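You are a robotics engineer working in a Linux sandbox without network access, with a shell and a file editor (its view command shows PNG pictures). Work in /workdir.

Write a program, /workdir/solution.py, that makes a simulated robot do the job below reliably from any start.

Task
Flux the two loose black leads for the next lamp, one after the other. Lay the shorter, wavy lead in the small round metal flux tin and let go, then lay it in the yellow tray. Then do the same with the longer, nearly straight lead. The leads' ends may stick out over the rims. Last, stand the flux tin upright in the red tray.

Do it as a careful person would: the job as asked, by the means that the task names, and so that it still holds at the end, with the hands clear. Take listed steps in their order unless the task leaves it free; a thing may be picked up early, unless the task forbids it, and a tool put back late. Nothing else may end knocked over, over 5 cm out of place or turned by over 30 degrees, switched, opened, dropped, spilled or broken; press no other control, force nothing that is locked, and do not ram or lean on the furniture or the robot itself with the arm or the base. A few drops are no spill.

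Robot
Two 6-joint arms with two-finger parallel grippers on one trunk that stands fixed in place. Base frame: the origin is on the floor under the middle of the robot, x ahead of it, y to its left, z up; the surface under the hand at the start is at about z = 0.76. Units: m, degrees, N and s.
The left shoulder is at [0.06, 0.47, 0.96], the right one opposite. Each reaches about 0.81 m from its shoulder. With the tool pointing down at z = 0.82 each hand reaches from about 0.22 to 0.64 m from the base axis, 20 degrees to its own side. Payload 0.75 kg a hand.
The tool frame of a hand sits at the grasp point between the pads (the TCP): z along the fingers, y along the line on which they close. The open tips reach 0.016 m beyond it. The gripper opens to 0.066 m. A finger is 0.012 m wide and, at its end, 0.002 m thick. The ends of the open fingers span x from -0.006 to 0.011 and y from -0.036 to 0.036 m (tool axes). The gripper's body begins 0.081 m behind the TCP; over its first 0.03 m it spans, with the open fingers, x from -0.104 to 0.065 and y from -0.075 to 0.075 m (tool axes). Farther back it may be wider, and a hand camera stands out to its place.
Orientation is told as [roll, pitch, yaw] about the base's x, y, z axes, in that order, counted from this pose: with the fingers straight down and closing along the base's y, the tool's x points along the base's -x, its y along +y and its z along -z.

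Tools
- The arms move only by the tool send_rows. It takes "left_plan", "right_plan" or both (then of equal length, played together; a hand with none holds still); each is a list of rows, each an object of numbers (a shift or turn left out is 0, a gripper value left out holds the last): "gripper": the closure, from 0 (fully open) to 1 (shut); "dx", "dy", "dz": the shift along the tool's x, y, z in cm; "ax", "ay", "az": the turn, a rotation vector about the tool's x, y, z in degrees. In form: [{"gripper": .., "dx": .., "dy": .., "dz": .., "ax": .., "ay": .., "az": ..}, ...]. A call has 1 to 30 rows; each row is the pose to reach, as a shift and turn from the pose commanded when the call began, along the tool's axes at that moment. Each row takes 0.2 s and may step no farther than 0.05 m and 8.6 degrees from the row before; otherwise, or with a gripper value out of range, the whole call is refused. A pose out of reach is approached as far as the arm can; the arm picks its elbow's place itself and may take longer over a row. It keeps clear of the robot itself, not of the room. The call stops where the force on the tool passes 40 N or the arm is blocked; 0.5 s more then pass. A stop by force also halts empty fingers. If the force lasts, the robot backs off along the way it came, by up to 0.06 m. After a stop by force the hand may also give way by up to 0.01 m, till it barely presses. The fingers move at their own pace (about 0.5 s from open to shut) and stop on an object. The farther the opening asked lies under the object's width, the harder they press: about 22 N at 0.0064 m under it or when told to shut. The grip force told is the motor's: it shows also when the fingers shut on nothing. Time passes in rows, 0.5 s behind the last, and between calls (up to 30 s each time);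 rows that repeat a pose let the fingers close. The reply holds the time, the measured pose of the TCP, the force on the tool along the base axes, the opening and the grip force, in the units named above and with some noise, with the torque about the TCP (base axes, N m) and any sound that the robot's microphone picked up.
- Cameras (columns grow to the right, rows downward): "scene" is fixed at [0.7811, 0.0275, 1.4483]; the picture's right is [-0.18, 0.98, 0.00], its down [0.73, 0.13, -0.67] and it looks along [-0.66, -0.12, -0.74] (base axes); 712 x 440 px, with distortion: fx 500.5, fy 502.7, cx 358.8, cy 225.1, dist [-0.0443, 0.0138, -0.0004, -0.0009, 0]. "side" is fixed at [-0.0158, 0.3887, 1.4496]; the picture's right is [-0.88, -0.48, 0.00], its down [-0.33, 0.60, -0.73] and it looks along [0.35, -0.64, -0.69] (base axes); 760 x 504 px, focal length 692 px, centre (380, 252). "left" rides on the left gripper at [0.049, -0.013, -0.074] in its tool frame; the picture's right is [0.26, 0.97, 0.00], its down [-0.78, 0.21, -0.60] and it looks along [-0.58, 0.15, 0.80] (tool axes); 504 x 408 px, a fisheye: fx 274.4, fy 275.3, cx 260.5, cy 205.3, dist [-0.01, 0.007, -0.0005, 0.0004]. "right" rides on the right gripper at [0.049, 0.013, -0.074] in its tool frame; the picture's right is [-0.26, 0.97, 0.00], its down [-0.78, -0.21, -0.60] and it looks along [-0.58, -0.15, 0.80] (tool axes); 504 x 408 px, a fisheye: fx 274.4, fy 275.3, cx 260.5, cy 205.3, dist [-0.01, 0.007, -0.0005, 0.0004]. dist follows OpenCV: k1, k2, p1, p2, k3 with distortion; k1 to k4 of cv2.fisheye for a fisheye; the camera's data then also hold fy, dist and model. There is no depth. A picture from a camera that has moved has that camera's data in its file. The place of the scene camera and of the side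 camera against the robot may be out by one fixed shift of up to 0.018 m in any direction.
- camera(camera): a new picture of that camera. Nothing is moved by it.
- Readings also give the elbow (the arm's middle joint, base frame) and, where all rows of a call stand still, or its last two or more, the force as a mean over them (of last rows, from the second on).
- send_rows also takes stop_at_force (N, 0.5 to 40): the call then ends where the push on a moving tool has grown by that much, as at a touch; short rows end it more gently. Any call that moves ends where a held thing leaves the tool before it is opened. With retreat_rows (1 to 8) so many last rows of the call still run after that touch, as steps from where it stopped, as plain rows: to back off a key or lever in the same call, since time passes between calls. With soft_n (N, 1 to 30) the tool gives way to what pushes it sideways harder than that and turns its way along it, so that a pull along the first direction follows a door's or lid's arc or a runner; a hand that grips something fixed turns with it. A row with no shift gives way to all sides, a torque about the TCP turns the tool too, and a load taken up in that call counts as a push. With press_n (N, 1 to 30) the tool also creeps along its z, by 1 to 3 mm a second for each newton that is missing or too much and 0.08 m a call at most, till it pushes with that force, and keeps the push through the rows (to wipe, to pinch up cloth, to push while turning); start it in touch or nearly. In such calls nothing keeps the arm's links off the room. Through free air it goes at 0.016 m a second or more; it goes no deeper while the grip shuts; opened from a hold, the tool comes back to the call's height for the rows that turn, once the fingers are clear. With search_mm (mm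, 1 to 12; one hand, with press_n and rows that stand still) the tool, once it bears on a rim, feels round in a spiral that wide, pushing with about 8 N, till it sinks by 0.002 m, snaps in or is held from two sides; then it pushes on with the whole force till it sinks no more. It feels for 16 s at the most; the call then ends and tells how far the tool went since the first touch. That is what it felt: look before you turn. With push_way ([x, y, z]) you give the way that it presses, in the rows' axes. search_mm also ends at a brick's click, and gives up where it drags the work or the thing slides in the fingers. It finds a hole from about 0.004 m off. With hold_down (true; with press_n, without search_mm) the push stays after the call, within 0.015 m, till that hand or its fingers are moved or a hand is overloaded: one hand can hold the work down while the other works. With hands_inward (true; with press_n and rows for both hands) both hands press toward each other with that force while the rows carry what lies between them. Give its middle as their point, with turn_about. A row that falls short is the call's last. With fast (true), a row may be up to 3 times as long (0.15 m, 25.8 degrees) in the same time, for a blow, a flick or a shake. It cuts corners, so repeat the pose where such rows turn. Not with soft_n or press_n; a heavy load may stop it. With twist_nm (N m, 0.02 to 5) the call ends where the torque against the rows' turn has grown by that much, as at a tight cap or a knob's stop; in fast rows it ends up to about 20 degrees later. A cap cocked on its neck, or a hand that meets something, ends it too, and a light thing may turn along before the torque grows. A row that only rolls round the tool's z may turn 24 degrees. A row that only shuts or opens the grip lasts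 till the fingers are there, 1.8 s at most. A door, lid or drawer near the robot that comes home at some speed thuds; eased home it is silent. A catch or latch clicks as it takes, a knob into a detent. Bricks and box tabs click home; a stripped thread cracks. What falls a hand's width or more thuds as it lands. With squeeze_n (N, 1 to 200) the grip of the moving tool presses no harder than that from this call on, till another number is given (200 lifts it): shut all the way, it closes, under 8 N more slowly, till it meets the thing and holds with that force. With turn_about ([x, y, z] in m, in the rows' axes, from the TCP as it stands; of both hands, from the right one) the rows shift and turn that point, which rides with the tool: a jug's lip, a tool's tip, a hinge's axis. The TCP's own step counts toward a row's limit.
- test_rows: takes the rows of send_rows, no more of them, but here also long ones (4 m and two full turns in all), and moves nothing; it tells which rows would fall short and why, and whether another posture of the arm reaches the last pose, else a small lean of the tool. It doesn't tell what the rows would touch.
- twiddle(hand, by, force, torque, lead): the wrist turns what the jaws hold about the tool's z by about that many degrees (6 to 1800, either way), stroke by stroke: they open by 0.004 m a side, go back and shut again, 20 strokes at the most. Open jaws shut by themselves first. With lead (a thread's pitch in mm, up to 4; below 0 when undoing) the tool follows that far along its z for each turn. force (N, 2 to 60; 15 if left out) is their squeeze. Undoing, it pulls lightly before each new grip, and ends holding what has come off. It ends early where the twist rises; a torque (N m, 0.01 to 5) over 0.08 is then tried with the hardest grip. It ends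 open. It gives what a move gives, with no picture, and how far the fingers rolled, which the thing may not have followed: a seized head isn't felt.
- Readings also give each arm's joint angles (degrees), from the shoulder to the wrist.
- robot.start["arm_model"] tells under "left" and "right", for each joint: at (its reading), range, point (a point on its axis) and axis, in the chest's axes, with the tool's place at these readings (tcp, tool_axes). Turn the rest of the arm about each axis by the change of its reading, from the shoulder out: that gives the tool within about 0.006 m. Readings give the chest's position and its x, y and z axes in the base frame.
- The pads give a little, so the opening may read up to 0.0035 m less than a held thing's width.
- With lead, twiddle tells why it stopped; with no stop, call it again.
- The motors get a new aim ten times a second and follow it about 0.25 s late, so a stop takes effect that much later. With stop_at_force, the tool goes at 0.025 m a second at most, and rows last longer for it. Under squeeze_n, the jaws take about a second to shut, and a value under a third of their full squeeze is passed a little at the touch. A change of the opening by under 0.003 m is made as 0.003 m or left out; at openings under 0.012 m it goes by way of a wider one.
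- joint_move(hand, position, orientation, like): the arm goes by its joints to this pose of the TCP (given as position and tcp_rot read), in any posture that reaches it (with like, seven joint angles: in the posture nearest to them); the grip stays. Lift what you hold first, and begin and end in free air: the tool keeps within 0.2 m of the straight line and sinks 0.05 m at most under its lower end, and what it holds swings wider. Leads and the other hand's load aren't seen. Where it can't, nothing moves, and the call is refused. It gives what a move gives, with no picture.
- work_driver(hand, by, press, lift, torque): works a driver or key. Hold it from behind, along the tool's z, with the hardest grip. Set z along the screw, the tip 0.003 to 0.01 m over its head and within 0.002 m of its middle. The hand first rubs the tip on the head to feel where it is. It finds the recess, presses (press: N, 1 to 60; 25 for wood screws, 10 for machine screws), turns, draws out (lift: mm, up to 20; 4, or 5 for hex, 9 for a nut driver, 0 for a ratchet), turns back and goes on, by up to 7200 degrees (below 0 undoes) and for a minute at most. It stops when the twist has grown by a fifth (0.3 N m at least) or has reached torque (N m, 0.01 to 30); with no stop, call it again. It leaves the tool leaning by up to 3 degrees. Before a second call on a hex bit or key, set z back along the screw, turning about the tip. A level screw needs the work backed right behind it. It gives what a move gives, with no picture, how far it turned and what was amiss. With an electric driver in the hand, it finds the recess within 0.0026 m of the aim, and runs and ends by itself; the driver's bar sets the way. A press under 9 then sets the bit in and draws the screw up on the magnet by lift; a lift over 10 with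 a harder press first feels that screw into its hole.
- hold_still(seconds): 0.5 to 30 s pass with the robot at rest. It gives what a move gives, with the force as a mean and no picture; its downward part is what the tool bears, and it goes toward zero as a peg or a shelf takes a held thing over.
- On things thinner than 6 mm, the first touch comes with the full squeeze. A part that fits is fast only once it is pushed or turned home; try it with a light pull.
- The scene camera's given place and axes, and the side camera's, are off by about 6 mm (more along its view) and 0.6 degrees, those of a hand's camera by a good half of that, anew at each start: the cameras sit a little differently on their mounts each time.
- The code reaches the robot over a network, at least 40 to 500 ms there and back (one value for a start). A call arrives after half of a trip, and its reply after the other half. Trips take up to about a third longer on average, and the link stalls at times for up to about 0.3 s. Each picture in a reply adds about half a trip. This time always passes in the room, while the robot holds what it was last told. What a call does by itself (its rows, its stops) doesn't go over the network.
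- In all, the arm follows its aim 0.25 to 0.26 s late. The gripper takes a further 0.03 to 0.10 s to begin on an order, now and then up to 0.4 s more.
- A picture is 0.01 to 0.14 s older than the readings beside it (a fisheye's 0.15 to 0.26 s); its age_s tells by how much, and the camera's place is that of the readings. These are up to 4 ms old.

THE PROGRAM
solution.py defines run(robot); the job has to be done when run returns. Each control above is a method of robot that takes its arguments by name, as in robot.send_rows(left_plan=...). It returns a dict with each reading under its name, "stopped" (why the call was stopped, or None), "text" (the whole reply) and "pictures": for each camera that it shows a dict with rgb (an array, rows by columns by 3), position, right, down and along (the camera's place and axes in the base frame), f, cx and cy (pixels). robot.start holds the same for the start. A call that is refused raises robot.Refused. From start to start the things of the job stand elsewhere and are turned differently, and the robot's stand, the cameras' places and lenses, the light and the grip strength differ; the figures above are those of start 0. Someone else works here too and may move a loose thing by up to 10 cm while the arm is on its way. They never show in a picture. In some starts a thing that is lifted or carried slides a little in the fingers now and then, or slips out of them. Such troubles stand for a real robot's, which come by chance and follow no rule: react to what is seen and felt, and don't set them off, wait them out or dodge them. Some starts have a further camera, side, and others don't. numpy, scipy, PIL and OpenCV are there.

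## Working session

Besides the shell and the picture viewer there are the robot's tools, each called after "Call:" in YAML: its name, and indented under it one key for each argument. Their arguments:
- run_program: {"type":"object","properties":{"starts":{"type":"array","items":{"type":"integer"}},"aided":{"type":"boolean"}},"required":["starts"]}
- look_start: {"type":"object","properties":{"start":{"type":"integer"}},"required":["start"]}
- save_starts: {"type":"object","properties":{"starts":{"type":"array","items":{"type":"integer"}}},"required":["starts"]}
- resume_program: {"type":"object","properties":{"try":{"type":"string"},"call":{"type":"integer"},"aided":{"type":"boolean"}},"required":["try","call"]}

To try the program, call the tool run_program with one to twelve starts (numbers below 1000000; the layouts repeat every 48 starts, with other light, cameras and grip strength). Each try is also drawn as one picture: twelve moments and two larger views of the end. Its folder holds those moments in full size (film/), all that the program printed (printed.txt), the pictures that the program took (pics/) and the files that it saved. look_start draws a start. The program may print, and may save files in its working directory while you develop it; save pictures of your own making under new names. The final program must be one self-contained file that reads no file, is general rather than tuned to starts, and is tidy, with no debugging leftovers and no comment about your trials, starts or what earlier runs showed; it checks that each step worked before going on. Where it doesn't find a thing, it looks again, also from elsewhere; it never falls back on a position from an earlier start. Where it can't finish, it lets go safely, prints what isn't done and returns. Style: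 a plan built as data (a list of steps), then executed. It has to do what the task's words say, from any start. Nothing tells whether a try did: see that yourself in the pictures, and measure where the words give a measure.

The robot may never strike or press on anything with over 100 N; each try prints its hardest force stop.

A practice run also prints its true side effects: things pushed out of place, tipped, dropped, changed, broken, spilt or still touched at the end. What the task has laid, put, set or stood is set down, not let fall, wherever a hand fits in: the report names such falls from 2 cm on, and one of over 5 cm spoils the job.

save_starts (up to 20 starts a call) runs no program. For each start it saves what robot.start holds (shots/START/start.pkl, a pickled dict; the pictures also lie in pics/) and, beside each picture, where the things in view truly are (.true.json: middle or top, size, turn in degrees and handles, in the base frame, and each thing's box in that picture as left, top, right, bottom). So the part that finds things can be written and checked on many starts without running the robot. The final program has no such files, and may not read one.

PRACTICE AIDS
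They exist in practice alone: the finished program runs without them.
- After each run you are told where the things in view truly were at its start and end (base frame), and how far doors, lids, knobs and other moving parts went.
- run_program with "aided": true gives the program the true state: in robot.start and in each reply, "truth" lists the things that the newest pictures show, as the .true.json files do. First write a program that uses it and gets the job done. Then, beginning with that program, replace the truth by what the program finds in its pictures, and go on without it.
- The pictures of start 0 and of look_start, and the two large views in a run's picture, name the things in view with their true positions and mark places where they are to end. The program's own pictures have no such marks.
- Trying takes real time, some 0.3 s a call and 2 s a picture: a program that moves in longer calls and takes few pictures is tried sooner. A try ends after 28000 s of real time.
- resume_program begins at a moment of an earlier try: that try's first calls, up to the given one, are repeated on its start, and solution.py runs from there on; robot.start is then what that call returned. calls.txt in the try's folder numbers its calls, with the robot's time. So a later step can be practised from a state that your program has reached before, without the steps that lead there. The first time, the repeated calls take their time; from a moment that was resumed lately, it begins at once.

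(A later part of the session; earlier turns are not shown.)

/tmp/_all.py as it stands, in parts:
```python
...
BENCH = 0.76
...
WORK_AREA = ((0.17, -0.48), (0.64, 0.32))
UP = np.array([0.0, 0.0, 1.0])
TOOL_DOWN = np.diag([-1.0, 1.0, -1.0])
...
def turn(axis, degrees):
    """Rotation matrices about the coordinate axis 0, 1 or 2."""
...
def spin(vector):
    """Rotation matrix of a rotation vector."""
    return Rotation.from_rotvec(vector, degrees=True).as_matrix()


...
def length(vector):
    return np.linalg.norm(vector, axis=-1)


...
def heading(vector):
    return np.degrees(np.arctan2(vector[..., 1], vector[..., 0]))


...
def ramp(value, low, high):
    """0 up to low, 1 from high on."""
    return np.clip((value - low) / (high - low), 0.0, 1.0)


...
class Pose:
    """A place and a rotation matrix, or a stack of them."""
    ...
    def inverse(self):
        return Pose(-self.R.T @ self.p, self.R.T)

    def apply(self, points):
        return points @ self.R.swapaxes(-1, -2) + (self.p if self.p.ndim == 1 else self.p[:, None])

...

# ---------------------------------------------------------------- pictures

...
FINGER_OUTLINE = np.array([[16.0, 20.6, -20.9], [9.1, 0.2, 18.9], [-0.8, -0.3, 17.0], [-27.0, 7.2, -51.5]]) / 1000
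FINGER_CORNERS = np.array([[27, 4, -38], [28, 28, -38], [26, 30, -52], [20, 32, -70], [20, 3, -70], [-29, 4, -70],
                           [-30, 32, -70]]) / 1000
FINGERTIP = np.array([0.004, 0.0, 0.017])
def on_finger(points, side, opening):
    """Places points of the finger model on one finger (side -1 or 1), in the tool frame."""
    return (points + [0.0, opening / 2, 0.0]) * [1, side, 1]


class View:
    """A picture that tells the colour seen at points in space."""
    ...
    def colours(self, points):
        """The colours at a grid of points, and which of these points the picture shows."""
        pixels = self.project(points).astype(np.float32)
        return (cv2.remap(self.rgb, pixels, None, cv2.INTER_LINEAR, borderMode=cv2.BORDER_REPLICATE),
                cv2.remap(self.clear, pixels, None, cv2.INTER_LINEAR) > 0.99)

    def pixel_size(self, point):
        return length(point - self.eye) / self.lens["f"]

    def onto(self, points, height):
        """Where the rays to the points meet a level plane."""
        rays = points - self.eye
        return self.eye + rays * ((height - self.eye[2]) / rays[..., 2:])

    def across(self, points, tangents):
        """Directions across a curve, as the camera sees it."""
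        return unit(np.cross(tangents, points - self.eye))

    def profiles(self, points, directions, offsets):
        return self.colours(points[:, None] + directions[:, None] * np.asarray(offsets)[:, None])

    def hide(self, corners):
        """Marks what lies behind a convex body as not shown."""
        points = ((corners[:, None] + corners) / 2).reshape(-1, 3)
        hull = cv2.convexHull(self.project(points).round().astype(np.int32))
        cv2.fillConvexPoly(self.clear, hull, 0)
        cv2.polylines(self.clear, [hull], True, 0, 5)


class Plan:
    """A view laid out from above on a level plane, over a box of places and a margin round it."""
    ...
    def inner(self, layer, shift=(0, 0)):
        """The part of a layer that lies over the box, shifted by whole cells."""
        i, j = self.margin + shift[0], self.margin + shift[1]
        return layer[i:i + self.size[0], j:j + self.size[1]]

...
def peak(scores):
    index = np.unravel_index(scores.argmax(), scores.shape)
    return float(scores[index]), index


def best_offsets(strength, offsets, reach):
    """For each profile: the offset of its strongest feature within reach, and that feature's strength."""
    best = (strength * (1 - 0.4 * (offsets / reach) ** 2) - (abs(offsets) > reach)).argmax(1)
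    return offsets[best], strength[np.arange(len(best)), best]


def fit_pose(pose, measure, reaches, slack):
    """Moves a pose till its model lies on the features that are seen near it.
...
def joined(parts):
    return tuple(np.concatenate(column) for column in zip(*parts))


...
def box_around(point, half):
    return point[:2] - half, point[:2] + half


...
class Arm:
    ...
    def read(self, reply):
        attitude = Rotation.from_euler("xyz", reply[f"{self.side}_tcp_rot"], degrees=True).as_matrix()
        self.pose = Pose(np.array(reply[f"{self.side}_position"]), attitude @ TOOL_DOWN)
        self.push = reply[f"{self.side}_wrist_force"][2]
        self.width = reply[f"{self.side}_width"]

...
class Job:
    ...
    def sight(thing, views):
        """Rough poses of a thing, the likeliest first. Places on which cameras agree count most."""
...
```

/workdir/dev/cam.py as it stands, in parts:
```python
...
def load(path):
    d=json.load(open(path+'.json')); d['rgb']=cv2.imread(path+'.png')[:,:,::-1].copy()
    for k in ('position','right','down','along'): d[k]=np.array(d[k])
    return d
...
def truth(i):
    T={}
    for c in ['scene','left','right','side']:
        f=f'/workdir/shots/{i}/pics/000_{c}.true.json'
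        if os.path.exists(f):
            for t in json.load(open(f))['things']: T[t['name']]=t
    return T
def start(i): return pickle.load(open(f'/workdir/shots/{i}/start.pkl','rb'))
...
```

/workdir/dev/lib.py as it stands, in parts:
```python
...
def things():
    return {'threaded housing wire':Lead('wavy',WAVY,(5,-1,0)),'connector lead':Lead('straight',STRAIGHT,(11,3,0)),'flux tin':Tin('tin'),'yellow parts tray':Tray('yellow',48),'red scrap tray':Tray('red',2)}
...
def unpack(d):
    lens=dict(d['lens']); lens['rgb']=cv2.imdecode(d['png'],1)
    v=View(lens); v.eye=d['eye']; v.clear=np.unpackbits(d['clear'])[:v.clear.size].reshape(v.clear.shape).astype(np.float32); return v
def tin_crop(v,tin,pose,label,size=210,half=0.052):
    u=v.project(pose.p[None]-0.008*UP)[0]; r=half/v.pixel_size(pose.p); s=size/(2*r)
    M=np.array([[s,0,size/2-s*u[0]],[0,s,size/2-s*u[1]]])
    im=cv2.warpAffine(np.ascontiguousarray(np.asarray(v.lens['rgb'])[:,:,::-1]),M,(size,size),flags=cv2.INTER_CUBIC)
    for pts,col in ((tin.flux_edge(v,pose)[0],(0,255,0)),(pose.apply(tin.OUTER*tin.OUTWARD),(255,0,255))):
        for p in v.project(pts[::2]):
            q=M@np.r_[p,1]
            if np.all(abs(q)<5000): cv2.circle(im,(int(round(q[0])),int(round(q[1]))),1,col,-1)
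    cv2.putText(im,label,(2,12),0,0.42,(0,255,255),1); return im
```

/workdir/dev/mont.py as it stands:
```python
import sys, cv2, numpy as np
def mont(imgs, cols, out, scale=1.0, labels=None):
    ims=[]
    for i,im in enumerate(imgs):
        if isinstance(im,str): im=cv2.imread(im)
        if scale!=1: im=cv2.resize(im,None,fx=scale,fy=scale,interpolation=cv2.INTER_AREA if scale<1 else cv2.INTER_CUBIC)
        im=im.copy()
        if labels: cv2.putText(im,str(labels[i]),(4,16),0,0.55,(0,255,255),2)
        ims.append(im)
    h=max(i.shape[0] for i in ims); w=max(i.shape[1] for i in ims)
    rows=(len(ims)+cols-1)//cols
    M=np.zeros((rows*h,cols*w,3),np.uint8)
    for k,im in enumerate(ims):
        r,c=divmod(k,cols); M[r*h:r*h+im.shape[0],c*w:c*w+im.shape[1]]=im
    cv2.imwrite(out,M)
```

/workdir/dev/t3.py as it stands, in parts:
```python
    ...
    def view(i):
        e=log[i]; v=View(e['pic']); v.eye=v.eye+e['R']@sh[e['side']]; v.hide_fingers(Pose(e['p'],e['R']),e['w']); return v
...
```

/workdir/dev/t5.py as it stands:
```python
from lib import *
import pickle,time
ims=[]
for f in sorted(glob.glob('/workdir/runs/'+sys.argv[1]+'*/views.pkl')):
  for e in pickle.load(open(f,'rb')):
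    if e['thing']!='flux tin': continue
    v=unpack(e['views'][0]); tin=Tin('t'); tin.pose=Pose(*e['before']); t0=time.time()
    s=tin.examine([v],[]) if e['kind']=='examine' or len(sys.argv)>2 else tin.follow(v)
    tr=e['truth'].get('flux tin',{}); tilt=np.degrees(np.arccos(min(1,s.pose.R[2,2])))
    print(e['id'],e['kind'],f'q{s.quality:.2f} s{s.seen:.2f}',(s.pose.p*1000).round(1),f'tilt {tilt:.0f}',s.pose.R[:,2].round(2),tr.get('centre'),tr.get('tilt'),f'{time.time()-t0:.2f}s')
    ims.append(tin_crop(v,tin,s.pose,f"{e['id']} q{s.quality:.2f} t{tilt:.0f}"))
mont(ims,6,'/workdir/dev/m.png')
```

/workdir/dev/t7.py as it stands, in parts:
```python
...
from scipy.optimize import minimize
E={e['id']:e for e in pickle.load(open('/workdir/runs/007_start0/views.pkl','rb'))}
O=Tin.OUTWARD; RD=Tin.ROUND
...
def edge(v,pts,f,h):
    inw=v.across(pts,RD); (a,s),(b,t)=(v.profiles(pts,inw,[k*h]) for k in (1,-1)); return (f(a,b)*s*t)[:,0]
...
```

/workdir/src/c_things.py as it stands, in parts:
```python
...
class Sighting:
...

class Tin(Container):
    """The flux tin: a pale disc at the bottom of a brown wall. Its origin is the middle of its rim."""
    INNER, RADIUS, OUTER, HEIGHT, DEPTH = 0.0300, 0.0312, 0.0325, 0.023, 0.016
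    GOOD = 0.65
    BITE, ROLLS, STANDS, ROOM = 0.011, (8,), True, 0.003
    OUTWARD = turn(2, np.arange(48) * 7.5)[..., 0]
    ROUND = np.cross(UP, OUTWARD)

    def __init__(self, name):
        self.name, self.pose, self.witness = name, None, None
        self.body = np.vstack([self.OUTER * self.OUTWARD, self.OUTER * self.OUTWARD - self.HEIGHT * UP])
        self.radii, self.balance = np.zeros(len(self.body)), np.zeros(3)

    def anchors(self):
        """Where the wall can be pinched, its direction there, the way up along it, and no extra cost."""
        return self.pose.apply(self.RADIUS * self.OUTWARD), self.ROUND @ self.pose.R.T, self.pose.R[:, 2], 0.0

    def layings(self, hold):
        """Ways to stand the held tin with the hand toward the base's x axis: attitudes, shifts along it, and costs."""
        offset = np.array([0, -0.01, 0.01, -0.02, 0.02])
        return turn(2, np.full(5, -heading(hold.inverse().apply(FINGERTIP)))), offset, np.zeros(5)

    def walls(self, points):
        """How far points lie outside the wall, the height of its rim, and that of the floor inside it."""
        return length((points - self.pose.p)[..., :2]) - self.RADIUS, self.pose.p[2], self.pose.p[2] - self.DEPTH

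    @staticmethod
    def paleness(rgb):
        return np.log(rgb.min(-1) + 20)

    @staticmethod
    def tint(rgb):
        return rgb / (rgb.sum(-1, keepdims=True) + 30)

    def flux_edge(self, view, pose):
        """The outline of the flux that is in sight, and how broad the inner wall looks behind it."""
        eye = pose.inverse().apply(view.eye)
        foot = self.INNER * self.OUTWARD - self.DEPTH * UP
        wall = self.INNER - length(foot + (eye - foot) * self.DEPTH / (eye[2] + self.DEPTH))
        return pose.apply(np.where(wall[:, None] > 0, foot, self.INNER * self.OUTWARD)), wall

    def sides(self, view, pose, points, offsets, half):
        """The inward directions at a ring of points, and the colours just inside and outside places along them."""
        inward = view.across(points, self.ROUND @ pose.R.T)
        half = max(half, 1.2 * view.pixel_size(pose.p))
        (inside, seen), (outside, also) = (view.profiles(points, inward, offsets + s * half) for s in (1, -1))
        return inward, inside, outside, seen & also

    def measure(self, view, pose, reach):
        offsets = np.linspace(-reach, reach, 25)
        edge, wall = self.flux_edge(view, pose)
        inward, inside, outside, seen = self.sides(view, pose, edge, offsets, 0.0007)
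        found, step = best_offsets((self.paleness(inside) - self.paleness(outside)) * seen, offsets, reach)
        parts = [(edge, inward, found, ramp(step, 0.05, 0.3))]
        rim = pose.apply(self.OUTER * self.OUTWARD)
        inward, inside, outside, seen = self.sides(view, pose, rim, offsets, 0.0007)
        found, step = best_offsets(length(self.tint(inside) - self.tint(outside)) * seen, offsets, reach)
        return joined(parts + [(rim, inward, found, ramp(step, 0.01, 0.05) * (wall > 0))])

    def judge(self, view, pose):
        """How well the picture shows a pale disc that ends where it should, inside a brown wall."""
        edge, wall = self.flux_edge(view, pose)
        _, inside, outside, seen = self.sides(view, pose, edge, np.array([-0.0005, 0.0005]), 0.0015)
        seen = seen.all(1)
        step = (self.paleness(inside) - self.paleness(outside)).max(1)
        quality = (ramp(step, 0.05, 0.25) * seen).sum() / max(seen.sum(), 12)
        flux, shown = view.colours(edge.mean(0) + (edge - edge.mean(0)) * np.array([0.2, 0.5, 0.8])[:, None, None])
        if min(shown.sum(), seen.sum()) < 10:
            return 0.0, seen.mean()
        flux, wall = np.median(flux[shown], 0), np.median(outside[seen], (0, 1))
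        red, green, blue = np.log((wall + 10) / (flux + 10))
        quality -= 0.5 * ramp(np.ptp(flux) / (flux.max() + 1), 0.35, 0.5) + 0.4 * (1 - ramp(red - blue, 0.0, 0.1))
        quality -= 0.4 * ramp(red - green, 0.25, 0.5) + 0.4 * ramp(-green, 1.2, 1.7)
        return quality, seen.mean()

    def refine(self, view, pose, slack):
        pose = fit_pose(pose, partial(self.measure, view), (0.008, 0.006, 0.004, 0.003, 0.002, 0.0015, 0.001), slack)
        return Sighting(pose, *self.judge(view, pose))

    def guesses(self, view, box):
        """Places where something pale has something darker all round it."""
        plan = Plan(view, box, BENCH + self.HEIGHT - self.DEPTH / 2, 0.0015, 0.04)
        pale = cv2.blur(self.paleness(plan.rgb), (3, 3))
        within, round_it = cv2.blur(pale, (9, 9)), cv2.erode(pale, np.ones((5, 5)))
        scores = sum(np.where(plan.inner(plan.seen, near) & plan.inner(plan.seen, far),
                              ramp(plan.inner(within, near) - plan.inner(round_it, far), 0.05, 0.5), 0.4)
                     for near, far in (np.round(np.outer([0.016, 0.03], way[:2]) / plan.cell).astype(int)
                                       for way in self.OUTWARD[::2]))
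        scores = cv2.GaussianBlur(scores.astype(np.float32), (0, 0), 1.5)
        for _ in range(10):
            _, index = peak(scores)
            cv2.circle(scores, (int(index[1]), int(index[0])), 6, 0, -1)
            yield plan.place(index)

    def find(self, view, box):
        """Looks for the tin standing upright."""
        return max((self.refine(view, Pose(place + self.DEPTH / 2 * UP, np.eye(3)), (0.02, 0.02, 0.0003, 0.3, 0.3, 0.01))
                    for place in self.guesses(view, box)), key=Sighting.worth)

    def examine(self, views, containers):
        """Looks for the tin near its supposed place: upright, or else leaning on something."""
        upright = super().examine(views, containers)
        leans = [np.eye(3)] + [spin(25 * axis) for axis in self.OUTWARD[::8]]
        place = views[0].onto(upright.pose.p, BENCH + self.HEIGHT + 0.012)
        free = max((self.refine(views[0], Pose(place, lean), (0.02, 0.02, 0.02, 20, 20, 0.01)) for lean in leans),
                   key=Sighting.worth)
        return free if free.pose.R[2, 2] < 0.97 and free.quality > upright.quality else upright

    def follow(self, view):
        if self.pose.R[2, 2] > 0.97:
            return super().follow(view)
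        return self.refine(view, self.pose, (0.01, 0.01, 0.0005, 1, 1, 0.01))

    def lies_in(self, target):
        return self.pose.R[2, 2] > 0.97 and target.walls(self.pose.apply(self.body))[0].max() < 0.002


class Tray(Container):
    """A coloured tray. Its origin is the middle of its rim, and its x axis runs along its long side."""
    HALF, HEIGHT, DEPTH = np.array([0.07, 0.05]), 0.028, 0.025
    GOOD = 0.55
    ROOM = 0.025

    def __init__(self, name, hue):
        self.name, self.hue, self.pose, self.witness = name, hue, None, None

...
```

```bash
cd /workdir; python - <<'EOF'
s=open('src/c_things.py').read()
a=s.index('class Tin(Container):'); b=s.index('class Tray(Container):')
new='''class Tin(Container):
    """The flux tin: a brown ring round a pale disc of flux. Its origin is the middle of its rim."""
    RADIUS, WALL, HEIGHT, DEPTH = 0.0316, 0.003, 0.023, 0.016
    FLUX_RADIUS, FLUX_DEPTH = 0.0264, 0.01
    GOOD, UPRIGHT = 0.62, np.cos(np.radians(14))
    BITE, ROLLS, STANDS, ROOM = 0.011, (8,), True, 0.003
    OUTWARD = turn(2, np.arange(48) * 7.5)[..., 0]
    ROUND = np.cross(UP, OUTWARD)

    def __init__(self, name):
        self.name, self.pose, self.witness = name, None, None
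        self.body = np.vstack([self.RADIUS * self.OUTWARD, self.RADIUS * self.OUTWARD - self.HEIGHT * UP])
        self.radii, self.balance = np.zeros(len(self.body)), np.zeros(3)

    def anchors(self):
        """Where the wall can be pinched, its direction there, the way up along it, and no extra cost."""
        points = self.pose.apply((self.RADIUS - self.WALL / 2) * self.OUTWARD)
        return points, self.ROUND @ self.pose.R.T, self.pose.R[:, 2], 0.0

    def layings(self, hold):
        """Ways to stand the held tin with the hand toward the base's x axis: attitudes, shifts along it, and costs."""
        offset = np.array([0, -0.01, 0.01, -0.02, 0.02])
        return turn(2, np.full(5, -heading(hold.inverse().apply(FINGERTIP)))), offset, np.zeros(5)

    def walls(self, points):
        """How far points lie outside the wall, the height of its rim, and that of the floor inside it."""
        outside = length((points - self.pose.p)[..., :2]) - self.RADIUS + self.WALL / 2
        return outside, self.pose.p[2], self.pose.p[2] - self.DEPTH

    @staticmethod
    def paler(inside, outside):
        return np.log((inside.min(-1) + 20) / (outside.min(-1) + 20)) / 0.3

    @staticmethod
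    def browner(inside, outside):
        """How much warmer than the bench, or less red than a tray, the first colour is."""
        tints = [rgb / (rgb.sum(-1, keepdims=True) + 30) for rgb in (inside, outside)]
        red, green, blue = np.moveaxis(tints[0] - tints[1], -1, 0)
        return np.maximum(red - blue, (green - red) / 2) / 0.06

    def rings(self, view, pose):
        """The rim's outline and the outline of as much flux as is in sight, each with the contrast across it."""
        eye = pose.inverse().apply(view.eye)
        flux = self.FLUX_RADIUS * self.OUTWARD - self.FLUX_DEPTH * UP
        opening = self.RADIUS - self.WALL
        hidden = length(flux + (eye - flux) * self.FLUX_DEPTH / (eye[2] + self.FLUX_DEPTH)) > opening
        flux[hidden] = opening * self.OUTWARD[hidden]
        return (pose.apply(self.RADIUS * self.OUTWARD), self.browner), (pose.apply(flux), self.paler)

    def edges(self, view, pose, offsets, half):
        """For both rings: points, inward directions, contrasts at offsets along these, and what is in sight."""
        half = max(half, view.pixel_size(pose.p))
        for points, contrast in self.rings(view, pose):
            inward = view.across(points, self.ROUND @ pose.R.T)
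            (inside, seen), (outside, also) = (view.profiles(points, inward, offsets + s * half) for s in (1, -1))
            yield points, inward, contrast(inside, outside) * seen * also, (seen & also).all(1)

    def measure(self, view, pose, reach):
        offsets = np.linspace(-reach, reach, 25)
        parts = []
        for weight, (points, inward, contrast, _) in zip((1.0, 0.6), self.edges(view, pose, offsets, 0.0008)):
            found, contrast = best_offsets(contrast / np.maximum(contrast.max(1, keepdims=True), 1), offsets, reach)
            parts.append((points, inward, found, weight * ramp(contrast, 0.15, 0.8)))
        return joined(parts)

    def judge(self, view, pose):
        """How well the picture shows both rings, and cream-coloured flux within them."""
        (_, _, rim, seen), (edge, _, flux, also) = self.edges(view, pose, np.array([-0.0005, 0.0005]), 0.0016)
        quality = sum(weight * (ramp(contrast.max(1), 0.2, 0.7) * shown).sum() / max(shown.sum(), 12)
                      for weight, contrast, shown in ((0.6, rim, seen), (0.4, flux, also)))
        rgb, shown = view.colours(edge.mean(0) + (edge - edge.mean(0)) * np.array([0.2, 0.5, 0.8])[:, None, None])
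        if shown.sum() < 20:
            return 0.0, seen.mean()
        rgb = np.median(rgb[shown], 0)
        return quality - 0.5 * ramp(np.ptp(rgb) / (rgb.max() + 1), 0.4, 0.55), seen.mean()

    def refine(self, view, pose, slack):
        pose = fit_pose(pose, partial(self.measure, view), (0.008, 0.006, 0.004, 0.003, 0.002, 0.0015, 0.001), slack)
        return Sighting(pose, *self.judge(view, pose))

    def guesses(self, view, box):
        """The places in the box that look most like the middle of the two rings."""
        plan = Plan(view, box, BENCH + self.HEIGHT, 0.0015, 0.04)
        rgb = cv2.blur(plan.rgb, (3, 3))
        scores = np.zeros(plan.size, np.float32)
        for way in self.OUTWARD[::3, :2] / plan.cell:
            for contrast, *radii in ((self.paler, 0.014, 0.029), (self.browner, 0.027, 0.037)):
                inside, outside = (np.round(radius * way).astype(int) for radius in radii)
                scores += np.where(plan.inner(plan.seen, inside) & plan.inner(plan.seen, outside),
                                   ramp(contrast(plan.inner(rgb, inside), plan.inner(rgb, outside)), 0.1, 1.0), 0.4)
        scores = cv2.GaussianBlur(scores, (0, 0), 1.5)
        for _ in range(8):
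            _, index = peak(scores)
            cv2.circle(scores, (int(index[1]), int(index[0])), 6, 0, -1)
            yield plan.place(index)

    def find(self, view, box):
        """Looks for the tin standing upright."""
        return max((self.refine(view, Pose(place, np.eye(3)), (0.02, 0.02, 0.0003, 0.3, 0.3, 0.01))
                    for place in self.guesses(view, box)), key=Sighting.worth)

    def examine(self, views, containers):
        """Looks for the tin near its supposed place: upright, or else leaning on something."""
        upright = super().examine(views, containers)
        leans = [np.eye(3)] + [spin(25 * axis) for axis in self.OUTWARD[::8]]
        place = views[0].onto(upright.pose.p, BENCH + self.HEIGHT + 0.012)
        free = max((self.refine(views[0], Pose(place, lean), (0.02, 0.02, 0.02, 20, 20, 0.01)) for lean in leans),
                   key=Sighting.worth)
        return free if free.pose.R[2, 2] < self.UPRIGHT and free.quality > upright.quality else upright

    def follow(self, view):
        if self.pose.R[2, 2] > self.UPRIGHT:
            return super().follow(view)
        return self.refine(view, self.pose, (0.01, 0.01, 0.0005, 1, 1, 0.01))

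    def lies_in(self, target):
        return self.pose.R[2, 2] > self.UPRIGHT and target.walls(self.pose.apply(self.body))[0].max() < 0.002


'''
open('src/c_things.py','w').write(s[:a]+new+s[b:])
s=open('dev/lib.py').read()
s=s.replace("for pts,col in ((tin.flux_edge(v,pose)[0],(0,255,0)),(pose.apply(tin.OUTER*tin.OUTWARD),(255,0,255))):","for (pts,_),col in zip(tin.rings(v,pose),((255,0,255),(0,255,0))):")
open('dev/lib.py','w').write(s)
EOF
cd dev; python t5.py 007 all
```

```text
v01 examine q1.00 s1.00 [254.  -24.7 783. ] tilt 0 [-0.  0.  1.] [0.258, -0.031, 0.771] 0 0.12s
v02 examine q0.99 s1.00 [255.  -21.4 782.9] tilt 0 [ 0. -0.  1.] [0.258, -0.031, 0.771] 0 0.12s
v05 follow q0.99 s0.79 [259.4 -23.4 782.9] tilt 0 [ 0. -0.  1.] [0.258, -0.031, 0.771] 0 0.12s
v13 follow q0.98 s0.67 [257.4 -27.9 782.9] tilt 0 [ 0. -0.  1.] [0.258, -0.031, 0.771] 0 0.12s
v20 examine q1.00 s1.00 [254.6 -25.8 783.1] tilt 0 [-0. -0.  1.] [0.258, -0.031, 0.771] 0 0.12s
v21 examine q1.00 s1.00 [254.5 -26.2 783.1] tilt 0 [-0. -0.  1.] [0.258, -0.031, 0.771] 0 0.12s
v22 examine q0.99 s1.00 [254.9 -21.7 782.9] tilt 0 [ 0. -0.  1.] [0.258, -0.031, 0.771] 0 0.12s
v23 examine q0.98 s1.00 [255.  -21.6 782.9] tilt 0 [ 0. -0.  1.] [0.258, -0.031, 0.771] 0 0.12s
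v24 examine q1.00 s1.00 [254.3 -26.2 783.1] tilt 0 [-0. -0.  1.] [0.258, -0.031, 0.771] 0 0.12s
v25 follow q1.00 s0.71 [254.3 -25.6 782.9] tilt 0 [ 0. -0.  1.] [0.258, -0.031, 0.771] 0 0.12s
v26 examine q0.36 s0.92 [392.6 -12.4 793.1] tilt 24 [0.18 0.36 0.92] [0.435, -0.072, 0.787] 28 0.12s
v27 examine q0.48 s0.71 [ 504.9 -421.4  807.5] tilt 30 [-0.16  0.47  0.87] [0.435, -0.072, 0.787] 28 0.12s
v28 examine q0.96 s1.00 [434.  -71.8 795.9] tilt 26 [-0.05 -0.43  0.9 ] [0.435, -0.072, 0.787] 28 0.12s
v29 follow q1.00 s0.71 [430.9 -73.2 792.2] tilt 28 [-0.16 -0.43  0.89] [0.435, -0.072, 0.787] 28 0.12s
v30 examine q0.98 s1.00 [432.9 -69.1 796.4] tilt 22 [-0.08 -0.37  0.93] [0.435, -0.072, 0.787] 28 0.12s
v31 follow q0.99 s0.69 [431.5 -72.9 788.3] tilt 25 [-0.19 -0.39  0.9 ] [0.435, -0.072, 0.787] 28 0.12s
v32 examine q0.99 s1.00 [432.5 -68.4 796.5] tilt 21 [-0.08 -0.35  0.94] [0.435, -0.072, 0.787] 28 0.12s
v33 follow q0.99 s0.69 [431.6 -72.7 789.7] tilt 25 [-0.17 -0.39  0.9 ] [0.435, -0.072, 0.787] 28 0.12s
v34 examine q0.98 s1.00 [432.1 -68.8 796.3] tilt 21 [-0.08 -0.35  0.93] [0.435, -0.072, 0.787] 28 0.12s
v35 follow q0.99 s0.65 [431.8 -71.7 786.4] tilt 20 [-0.18 -0.3   0.94] [0.435, -0.072, 0.787] 28 0.12s
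v36 examine q0.99 s1.00 [432.5 -68.3 796.1] tilt 21 [-0.08 -0.34  0.94] [0.435, -0.072, 0.787] 28 0.12s
```

View /workdir/dev/m.png

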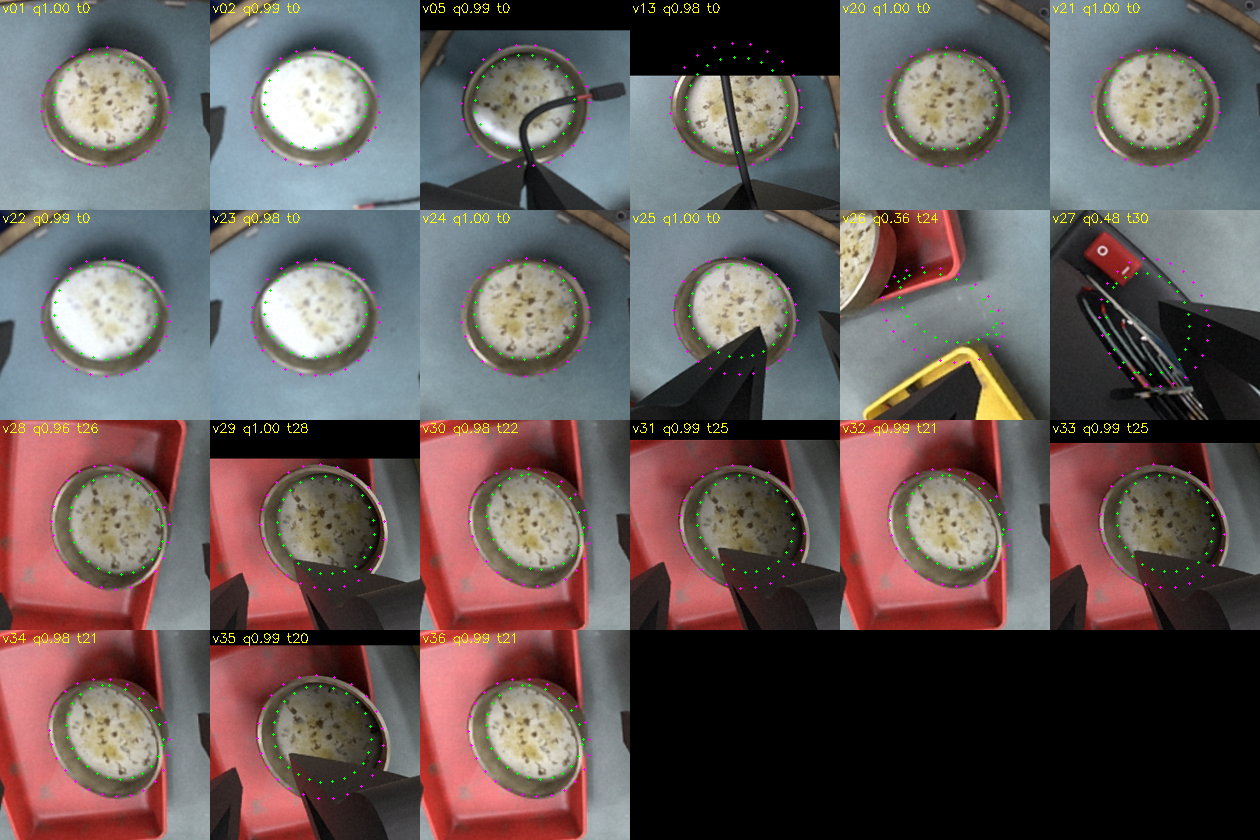

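```bash
cd /workdir/dev; cat > t8.py <<'EOF'
from lib import *
import pickle,time
for e in pickle.load(open('/workdir/runs/007_start0/views.pkl','rb')):
    if e['thing']!='flux tin': continue
    v=unpack(e['views'][0]); tin=Tin('t'); tin.pose=Pose(*e['before'])
    up=tin.find(v,box_around(tin.pose.p,0.06)); place=v.onto(up.pose.p,BENCH+0.035)
    fr=[tin.refine(v,Pose(place,l),(0.02,0.02,0.02,20,20,0.01)) for l in [np.eye(3)]+[spin(25*a) for a in tin.OUTWARD[::8]]]
    print(e['id'],f'up {up.quality:.2f} |',' '.join(f'{s.quality:.2f}/{np.degrees(np.arccos(s.pose.R[2,2])):.0f}/{s.pose.p[2]*1000:.0f}' for s in fr))
EOF
python t8.py
cat > t1.py <<'EOF'
from lib import *
import time,pickle
name=sys.argv[1]; good=[];bad=[]
for i in range(int(sys.argv[2]),int(sys.argv[3])):
    s=C.start(i); T=C.truth(i); line=f'{i:2d}'
    for cam in ('scene','side','left','right'):
        if cam not in s['pictures']: line+=' |'+' '*22; continue
        v=View(s['pictures'][cam]); th=things()[name]
        if v.fisheye:
            P=Pose(np.array(s[cam+'_position']),Rotation.from_euler('xyz',s[cam+'_tcp_rot'],degrees=True).as_matrix()@TOOL_DOWN)
            for side in (-1,1): v.hide(P.apply(on_finger(np.vstack([FINGER_OUTLINE,FINGER_CORNERS]),side,0.066)))
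        t0=time.time(); r=th.find(v,WORK_AREA); dt=time.time()-t0
        e=(r.pose.p[:2]-T[name]['centre'][:2])*1000
        line+=f' | {e[0]:4.0f} {e[1]:4.0f} q{r.quality:5.2f} s{r.seen:.1f}'
        (good if length(e)<45 else bad).append(round(r.quality,2))
    print(line,f'{dt:.2f}',flush=True)
print(sorted(good)[:20],sorted(bad)[-20:])
EOF
python t1.py 'flux tin' 0 34
```

```text
v01 up 1.00 | 1.00/1/783 1.00/1/784 1.00/1/784 1.00/1/784 0.99/1/784 0.99/1/784 1.00/1/783
v02 up 0.99 | 0.99/4/780 0.99/4/780 0.99/4/780 0.99/5/780 0.99/5/779 0.99/5/779 0.99/4/780
v05 up 0.99 | 0.98/4/782 0.98/3/782 0.98/4/782 0.98/5/782 0.98/4/782 0.99/3/782 0.99/2/782
v13 up 0.98 | 0.97/4/782 0.98/5/782 0.97/5/783 0.97/4/782 0.97/3/782 0.98/2/782 0.98/5/782
v20 up 1.00 | 1.00/1/785 1.00/1/785 1.00/1/785 1.00/1/785 1.00/1/785 1.00/1/785 1.00/0/785
v21 up 1.00 | 1.00/1/785 1.00/0/785 1.00/1/785 1.00/1/785 1.00/1/785 1.00/1/785 0.99/1/785
v22 up 0.99 | 0.99/5/780 0.99/5/780 0.99/5/780 0.99/5/780 0.99/5/780 0.99/5/779 0.99/5/780
v23 up 0.98 | 0.99/4/780 0.98/3/780 0.99/4/780 0.99/4/780 0.99/4/780 0.99/4/780 0.98/3/780
v24 up 1.00 | 1.00/1/785 1.00/0/785 1.00/1/785 1.00/1/785 1.00/1/785 1.00/1/785 0.99/1/785
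v25 up 1.00 | 0.99/1/782 0.99/0/782 0.99/1/782 0.99/2/782 1.00/1/781 1.00/0/781 1.00/0/781
v26 up 0.24 | 0.35/29/800 0.34/48/791 0.29/21/786 0.36/24/793 0.31/26/798 0.34/44/783 0.34/47/785
v27 up 0.42 | 0.45/18/794 0.48/19/805 0.40/12/788 0.41/14/789 0.48/30/808 0.45/31/806 0.44/30/803
v28 up 0.75 | 0.96/24/796 0.95/24/796 0.96/24/796 0.96/26/796 0.95/23/795 0.96/25/795 0.96/23/796
v29 up 0.77 | 1.00/28/792 1.00/30/793 1.00/28/792 0.79/2/788 0.93/9/790 1.00/27/791 0.99/29/792
v30 up 0.73 | 0.98/22/796 0.98/22/797 0.98/22/797 0.98/21/796 0.97/20/795 0.98/21/796 0.98/22/796
v31 up 0.80 | 0.99/25/788 0.93/28/791 0.93/27/791 0.94/23/788 0.97/25/788 0.98/26/788 0.96/26/790
v32 up 0.70 | 0.95/22/797 0.95/22/797 0.96/22/797 0.99/21/796 0.97/23/798 0.98/21/796 0.97/22/798
v33 up 0.77 | 0.99/25/790 0.96/27/791 0.98/27/791 0.97/19/788 0.97/24/790 0.99/25/789 0.96/28/792
v34 up 0.71 | 0.97/22/797 0.96/23/797 0.96/22/797 0.98/21/796 0.97/23/797 0.97/23/797 0.96/22/797
v35 up 0.73 | 0.96/24/789 0.94/27/791 0.93/26/791 0.95/23/789 0.99/20/786 0.98/24/787 0.78/34/798
v36 up 0.70 | 0.97/23/798 0.96/22/797 0.96/21/797 0.99/21/796 0.97/23/798 0.95/23/798 0.96/23/798
 0 |   -2    9 q 0.89 s1.0 |    5    8 q 0.95 s1.0 |  141  244 q 0.57 s1.0 |   -6    7 q 0.85 s0.5 0.40
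 1 |  -21    1 q 0.83 s1.0 |   -6    4 q 0.96 s1.0 |  152  257 q 0.64 s1.0 |    9   18 q 0.85 s0.5 0.41
 2 |   11   -1 q 0.95 s1.0 |    8   11 q 0.91 s1.0 |   -3    6 q 0.96 s1.0 |    4    6 q 0.85 s0.5 0.40
 3 |    6  -11 q 0.84 s1.0 |   -2   -9 q 0.80 s1.0 |  -16   -4 q 0.83 s0.8 |   -9   -9 q 0.99 s0.8 0.40
 4 |   11   -4 q 0.86 s1.0 |    5   -4 q 0.79 s1.0 |   -7  -22 q 0.68 s1.0 |   -9   -9 q 0.98 s0.7 0.40
 5 |  -23   -3 q 0.81 s1.0 |  -10   -0 q 0.95 s1.0 |  113  252 q 0.60 s1.0 |  -10    6 q 0.98 s0.9 0.40
 6 |    7  -20 q 0.84 s1.0 |    3  -12 q 0.82 s1.0 |   20   35 q 0.82 s1.0 |  -10  -49 q 0.94 s0.6 0.41
 7 |    2    6 q 0.91 s1.0 |   -7    1 q 0.85 s1.0 |  173  248 q 0.64 s1.0 |  183  -20 q 0.02 s0.7 0.41
 8 |   -9    1 q 0.84 s1.0 |  -19    5 q 0.86 s1.0 |  -14    7 q 0.99 s1.0 |  -11    5 q 0.98 s1.0 0.40
 9 |   -5  -23 q 0.92 s1.0 |    1  -12 q 0.95 s1.0 |    6   -2 q 0.99 s1.0 |    3    5 q 0.99 s1.0 0.41
10 |    5    4 q 0.97 s1.0 |   12    7 q 0.85 s1.0 |   -4  -11 q 0.87 s1.0 |   11   -8 q 0.95 s0.8 0.40
11 |   -4    8 q 0.91 s1.0 |   -9    2 q 0.93 s1.0 |   22    7 q 0.96 s1.0 |   55   49 q 0.57 s0.4 0.40
12 |   -9   14 q 0.99 s1.0 |   -8   16 q 0.80 s1.0 |    7   -2 q 1.00 s1.0 |   63  -96 q 0.58 s0.4 0.41
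13 |   22    2 q 0.93 s1.0 |   12    4 q 0.87 s1.0 |   -5    3 q 0.96 s1.0 |   14  -17 q 1.00 s1.0 0.40
14 |  -12   13 q 0.88 s1.0 |   -6    7 q 0.91 s1.0 |  153  261 q 0.66 s1.0 |    0    3 q 0.86 s0.6 0.42
15 |    4  -14 q 0.91 s1.0 |    0  -12 q 0.95 s1.0 |  181  274 q 0.70 s1.0 |    8   15 q 0.90 s0.7 0.43
16 |  -13    9 q 0.93 s1.0 |   -1   19 q 0.86 s1.0 |  -14  -11 q 0.85 s0.6 |  193  136 q 0.61 s0.4 0.40
17 |   11   22 q 0.91 s1.0 |    2   12 q 0.86 s1.0 |   10  -11 q 0.89 s1.0 |  -12   -9 q 0.95 s0.7 0.41
18 |   -5   -6 q 0.88 s1.0 |    6   -8 q 0.82 s1.0 |    6    3 q 0.99 s0.8 |   10   -2 q 0.96 s1.0 0.39
19 |   -6   -2 q 0.86 s1.0 |    2  -13 q 0.78 s1.0 |   -3  -10 q 0.94 s0.4 |    1  -25 q 0.93 s1.0 0.39
20 |   15   -3 q 0.94 s1.0 |    7   -6 q 0.88 s1.0 |    8    3 q 1.00 s0.9 |  -12   -9 q 1.00 s1.0 0.42
21 |    2  -14 q 0.93 s1.0 |    5  -16 q 0.92 s1.0 |   -7  -10 q 0.68 s0.9 |  -12   20 q 0.86 s0.7 0.42
22 |   -1  -16 q 0.97 s1.0 |    3  -13 q 0.90 s1.0 |  -11   -1 q 0.94 s1.0 |  227 -128 q 0.52 s0.7 0.39
23 |    2   -4 q 0.93 s1.0 |    6   -9 q 0.91 s1.0 |   -3    7 q 0.94 s1.0 |   -4    7 q 0.99 s1.0 0.41
24 |    7  -20 q 0.88 s1.0 |   -1  -16 q 0.93 s1.0 |    8   -7 q 0.99 s1.0 |  235 -126 q 0.63 s0.7 0.41
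25 |    2   11 q 0.85 s1.0 |    2    9 q 0.94 s1.0 |  158  316 q 0.56 s1.0 |    1   29 q 0.79 s0.5 0.39
26 |    6  -20 q 0.91 s1.0 |    4  -15 q 0.93 s1.0 |   12   -2 q 0.98 s0.6 |   16    1 q 1.00 s1.0 0.40
27 |    8  -18 q 0.86 s1.0 |    1  -12 q 0.88 s1.0 |    7    6 q 0.94 s1.0 |  -12   15 q 0.95 s1.0 0.40
28 |    1  -12 q 0.85 s1.0 |   -5   -3 q 0.86 s1.0 |  -27    4 q 0.99 s1.0 |  -14   10 q 0.98 s1.0 0.41
29 |    0    5 q 0.88 s1.0 |    3   11 q 0.88 s1.0 |  -12   -6 q 0.90 s1.0 |    3    8 q 0.95 s0.8 0.40
30 |  -10   11 q 0.91 s1.0 |  -15   16 q 0.97 s1.0 |   14   24 q 0.97 s0.4 |  -50 -301 q 0.52 s0.4 0.41
31 |   -7    5 q 0.90 s1.0 |   -0    6 q 0.87 s1.0 |   -3   13 q 0.91 s0.4 |   78  153 q 0.37 s1.0 0.41
32 |   13   16 q 0.84 s1.0 |    7   12 q 0.79 s1.0 |    5    4 q 0.86 s0.7 |   -0  -22 q 0.92 s0.4 0.41
33 |   -0   -8 q 0.88 s1.0 |   15   -4 q 0.89 s1.0 |    4   17 q 0.94 s0.6 |    1  -11 q 1.00 s0.8 0.42
[np.float64(0.68), np.float64(0.68), np.float64(0.78), np.float64(0.79), np.float64(0.79), np.float64(0.79), np.float64(0.8), np.float64(0.8), np.float64(0.81), np.float64(0.82), np.float64(0.82), np.float64(0.82), np.float64(0.83), np.float64(0.83), np.float64(0.84), np.float64(0.84), np.float64(0.84), np.float64(0.84), np.float64(0.85), np.float64(0.85)] [np.float64(0.02), np.float64(0.37), np.float64(0.52), np.float64(0.52), np.float64(0.56), np.float64(0.57), np.float64(0.57), np.float64(0.58), np.float64(0.6), np.float64(0.61), np.float64(0.63), np.float64(0.64), np.float64(0.64), np.float64(0.66), np.float64(0.7), np.float64(0.94)]
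```

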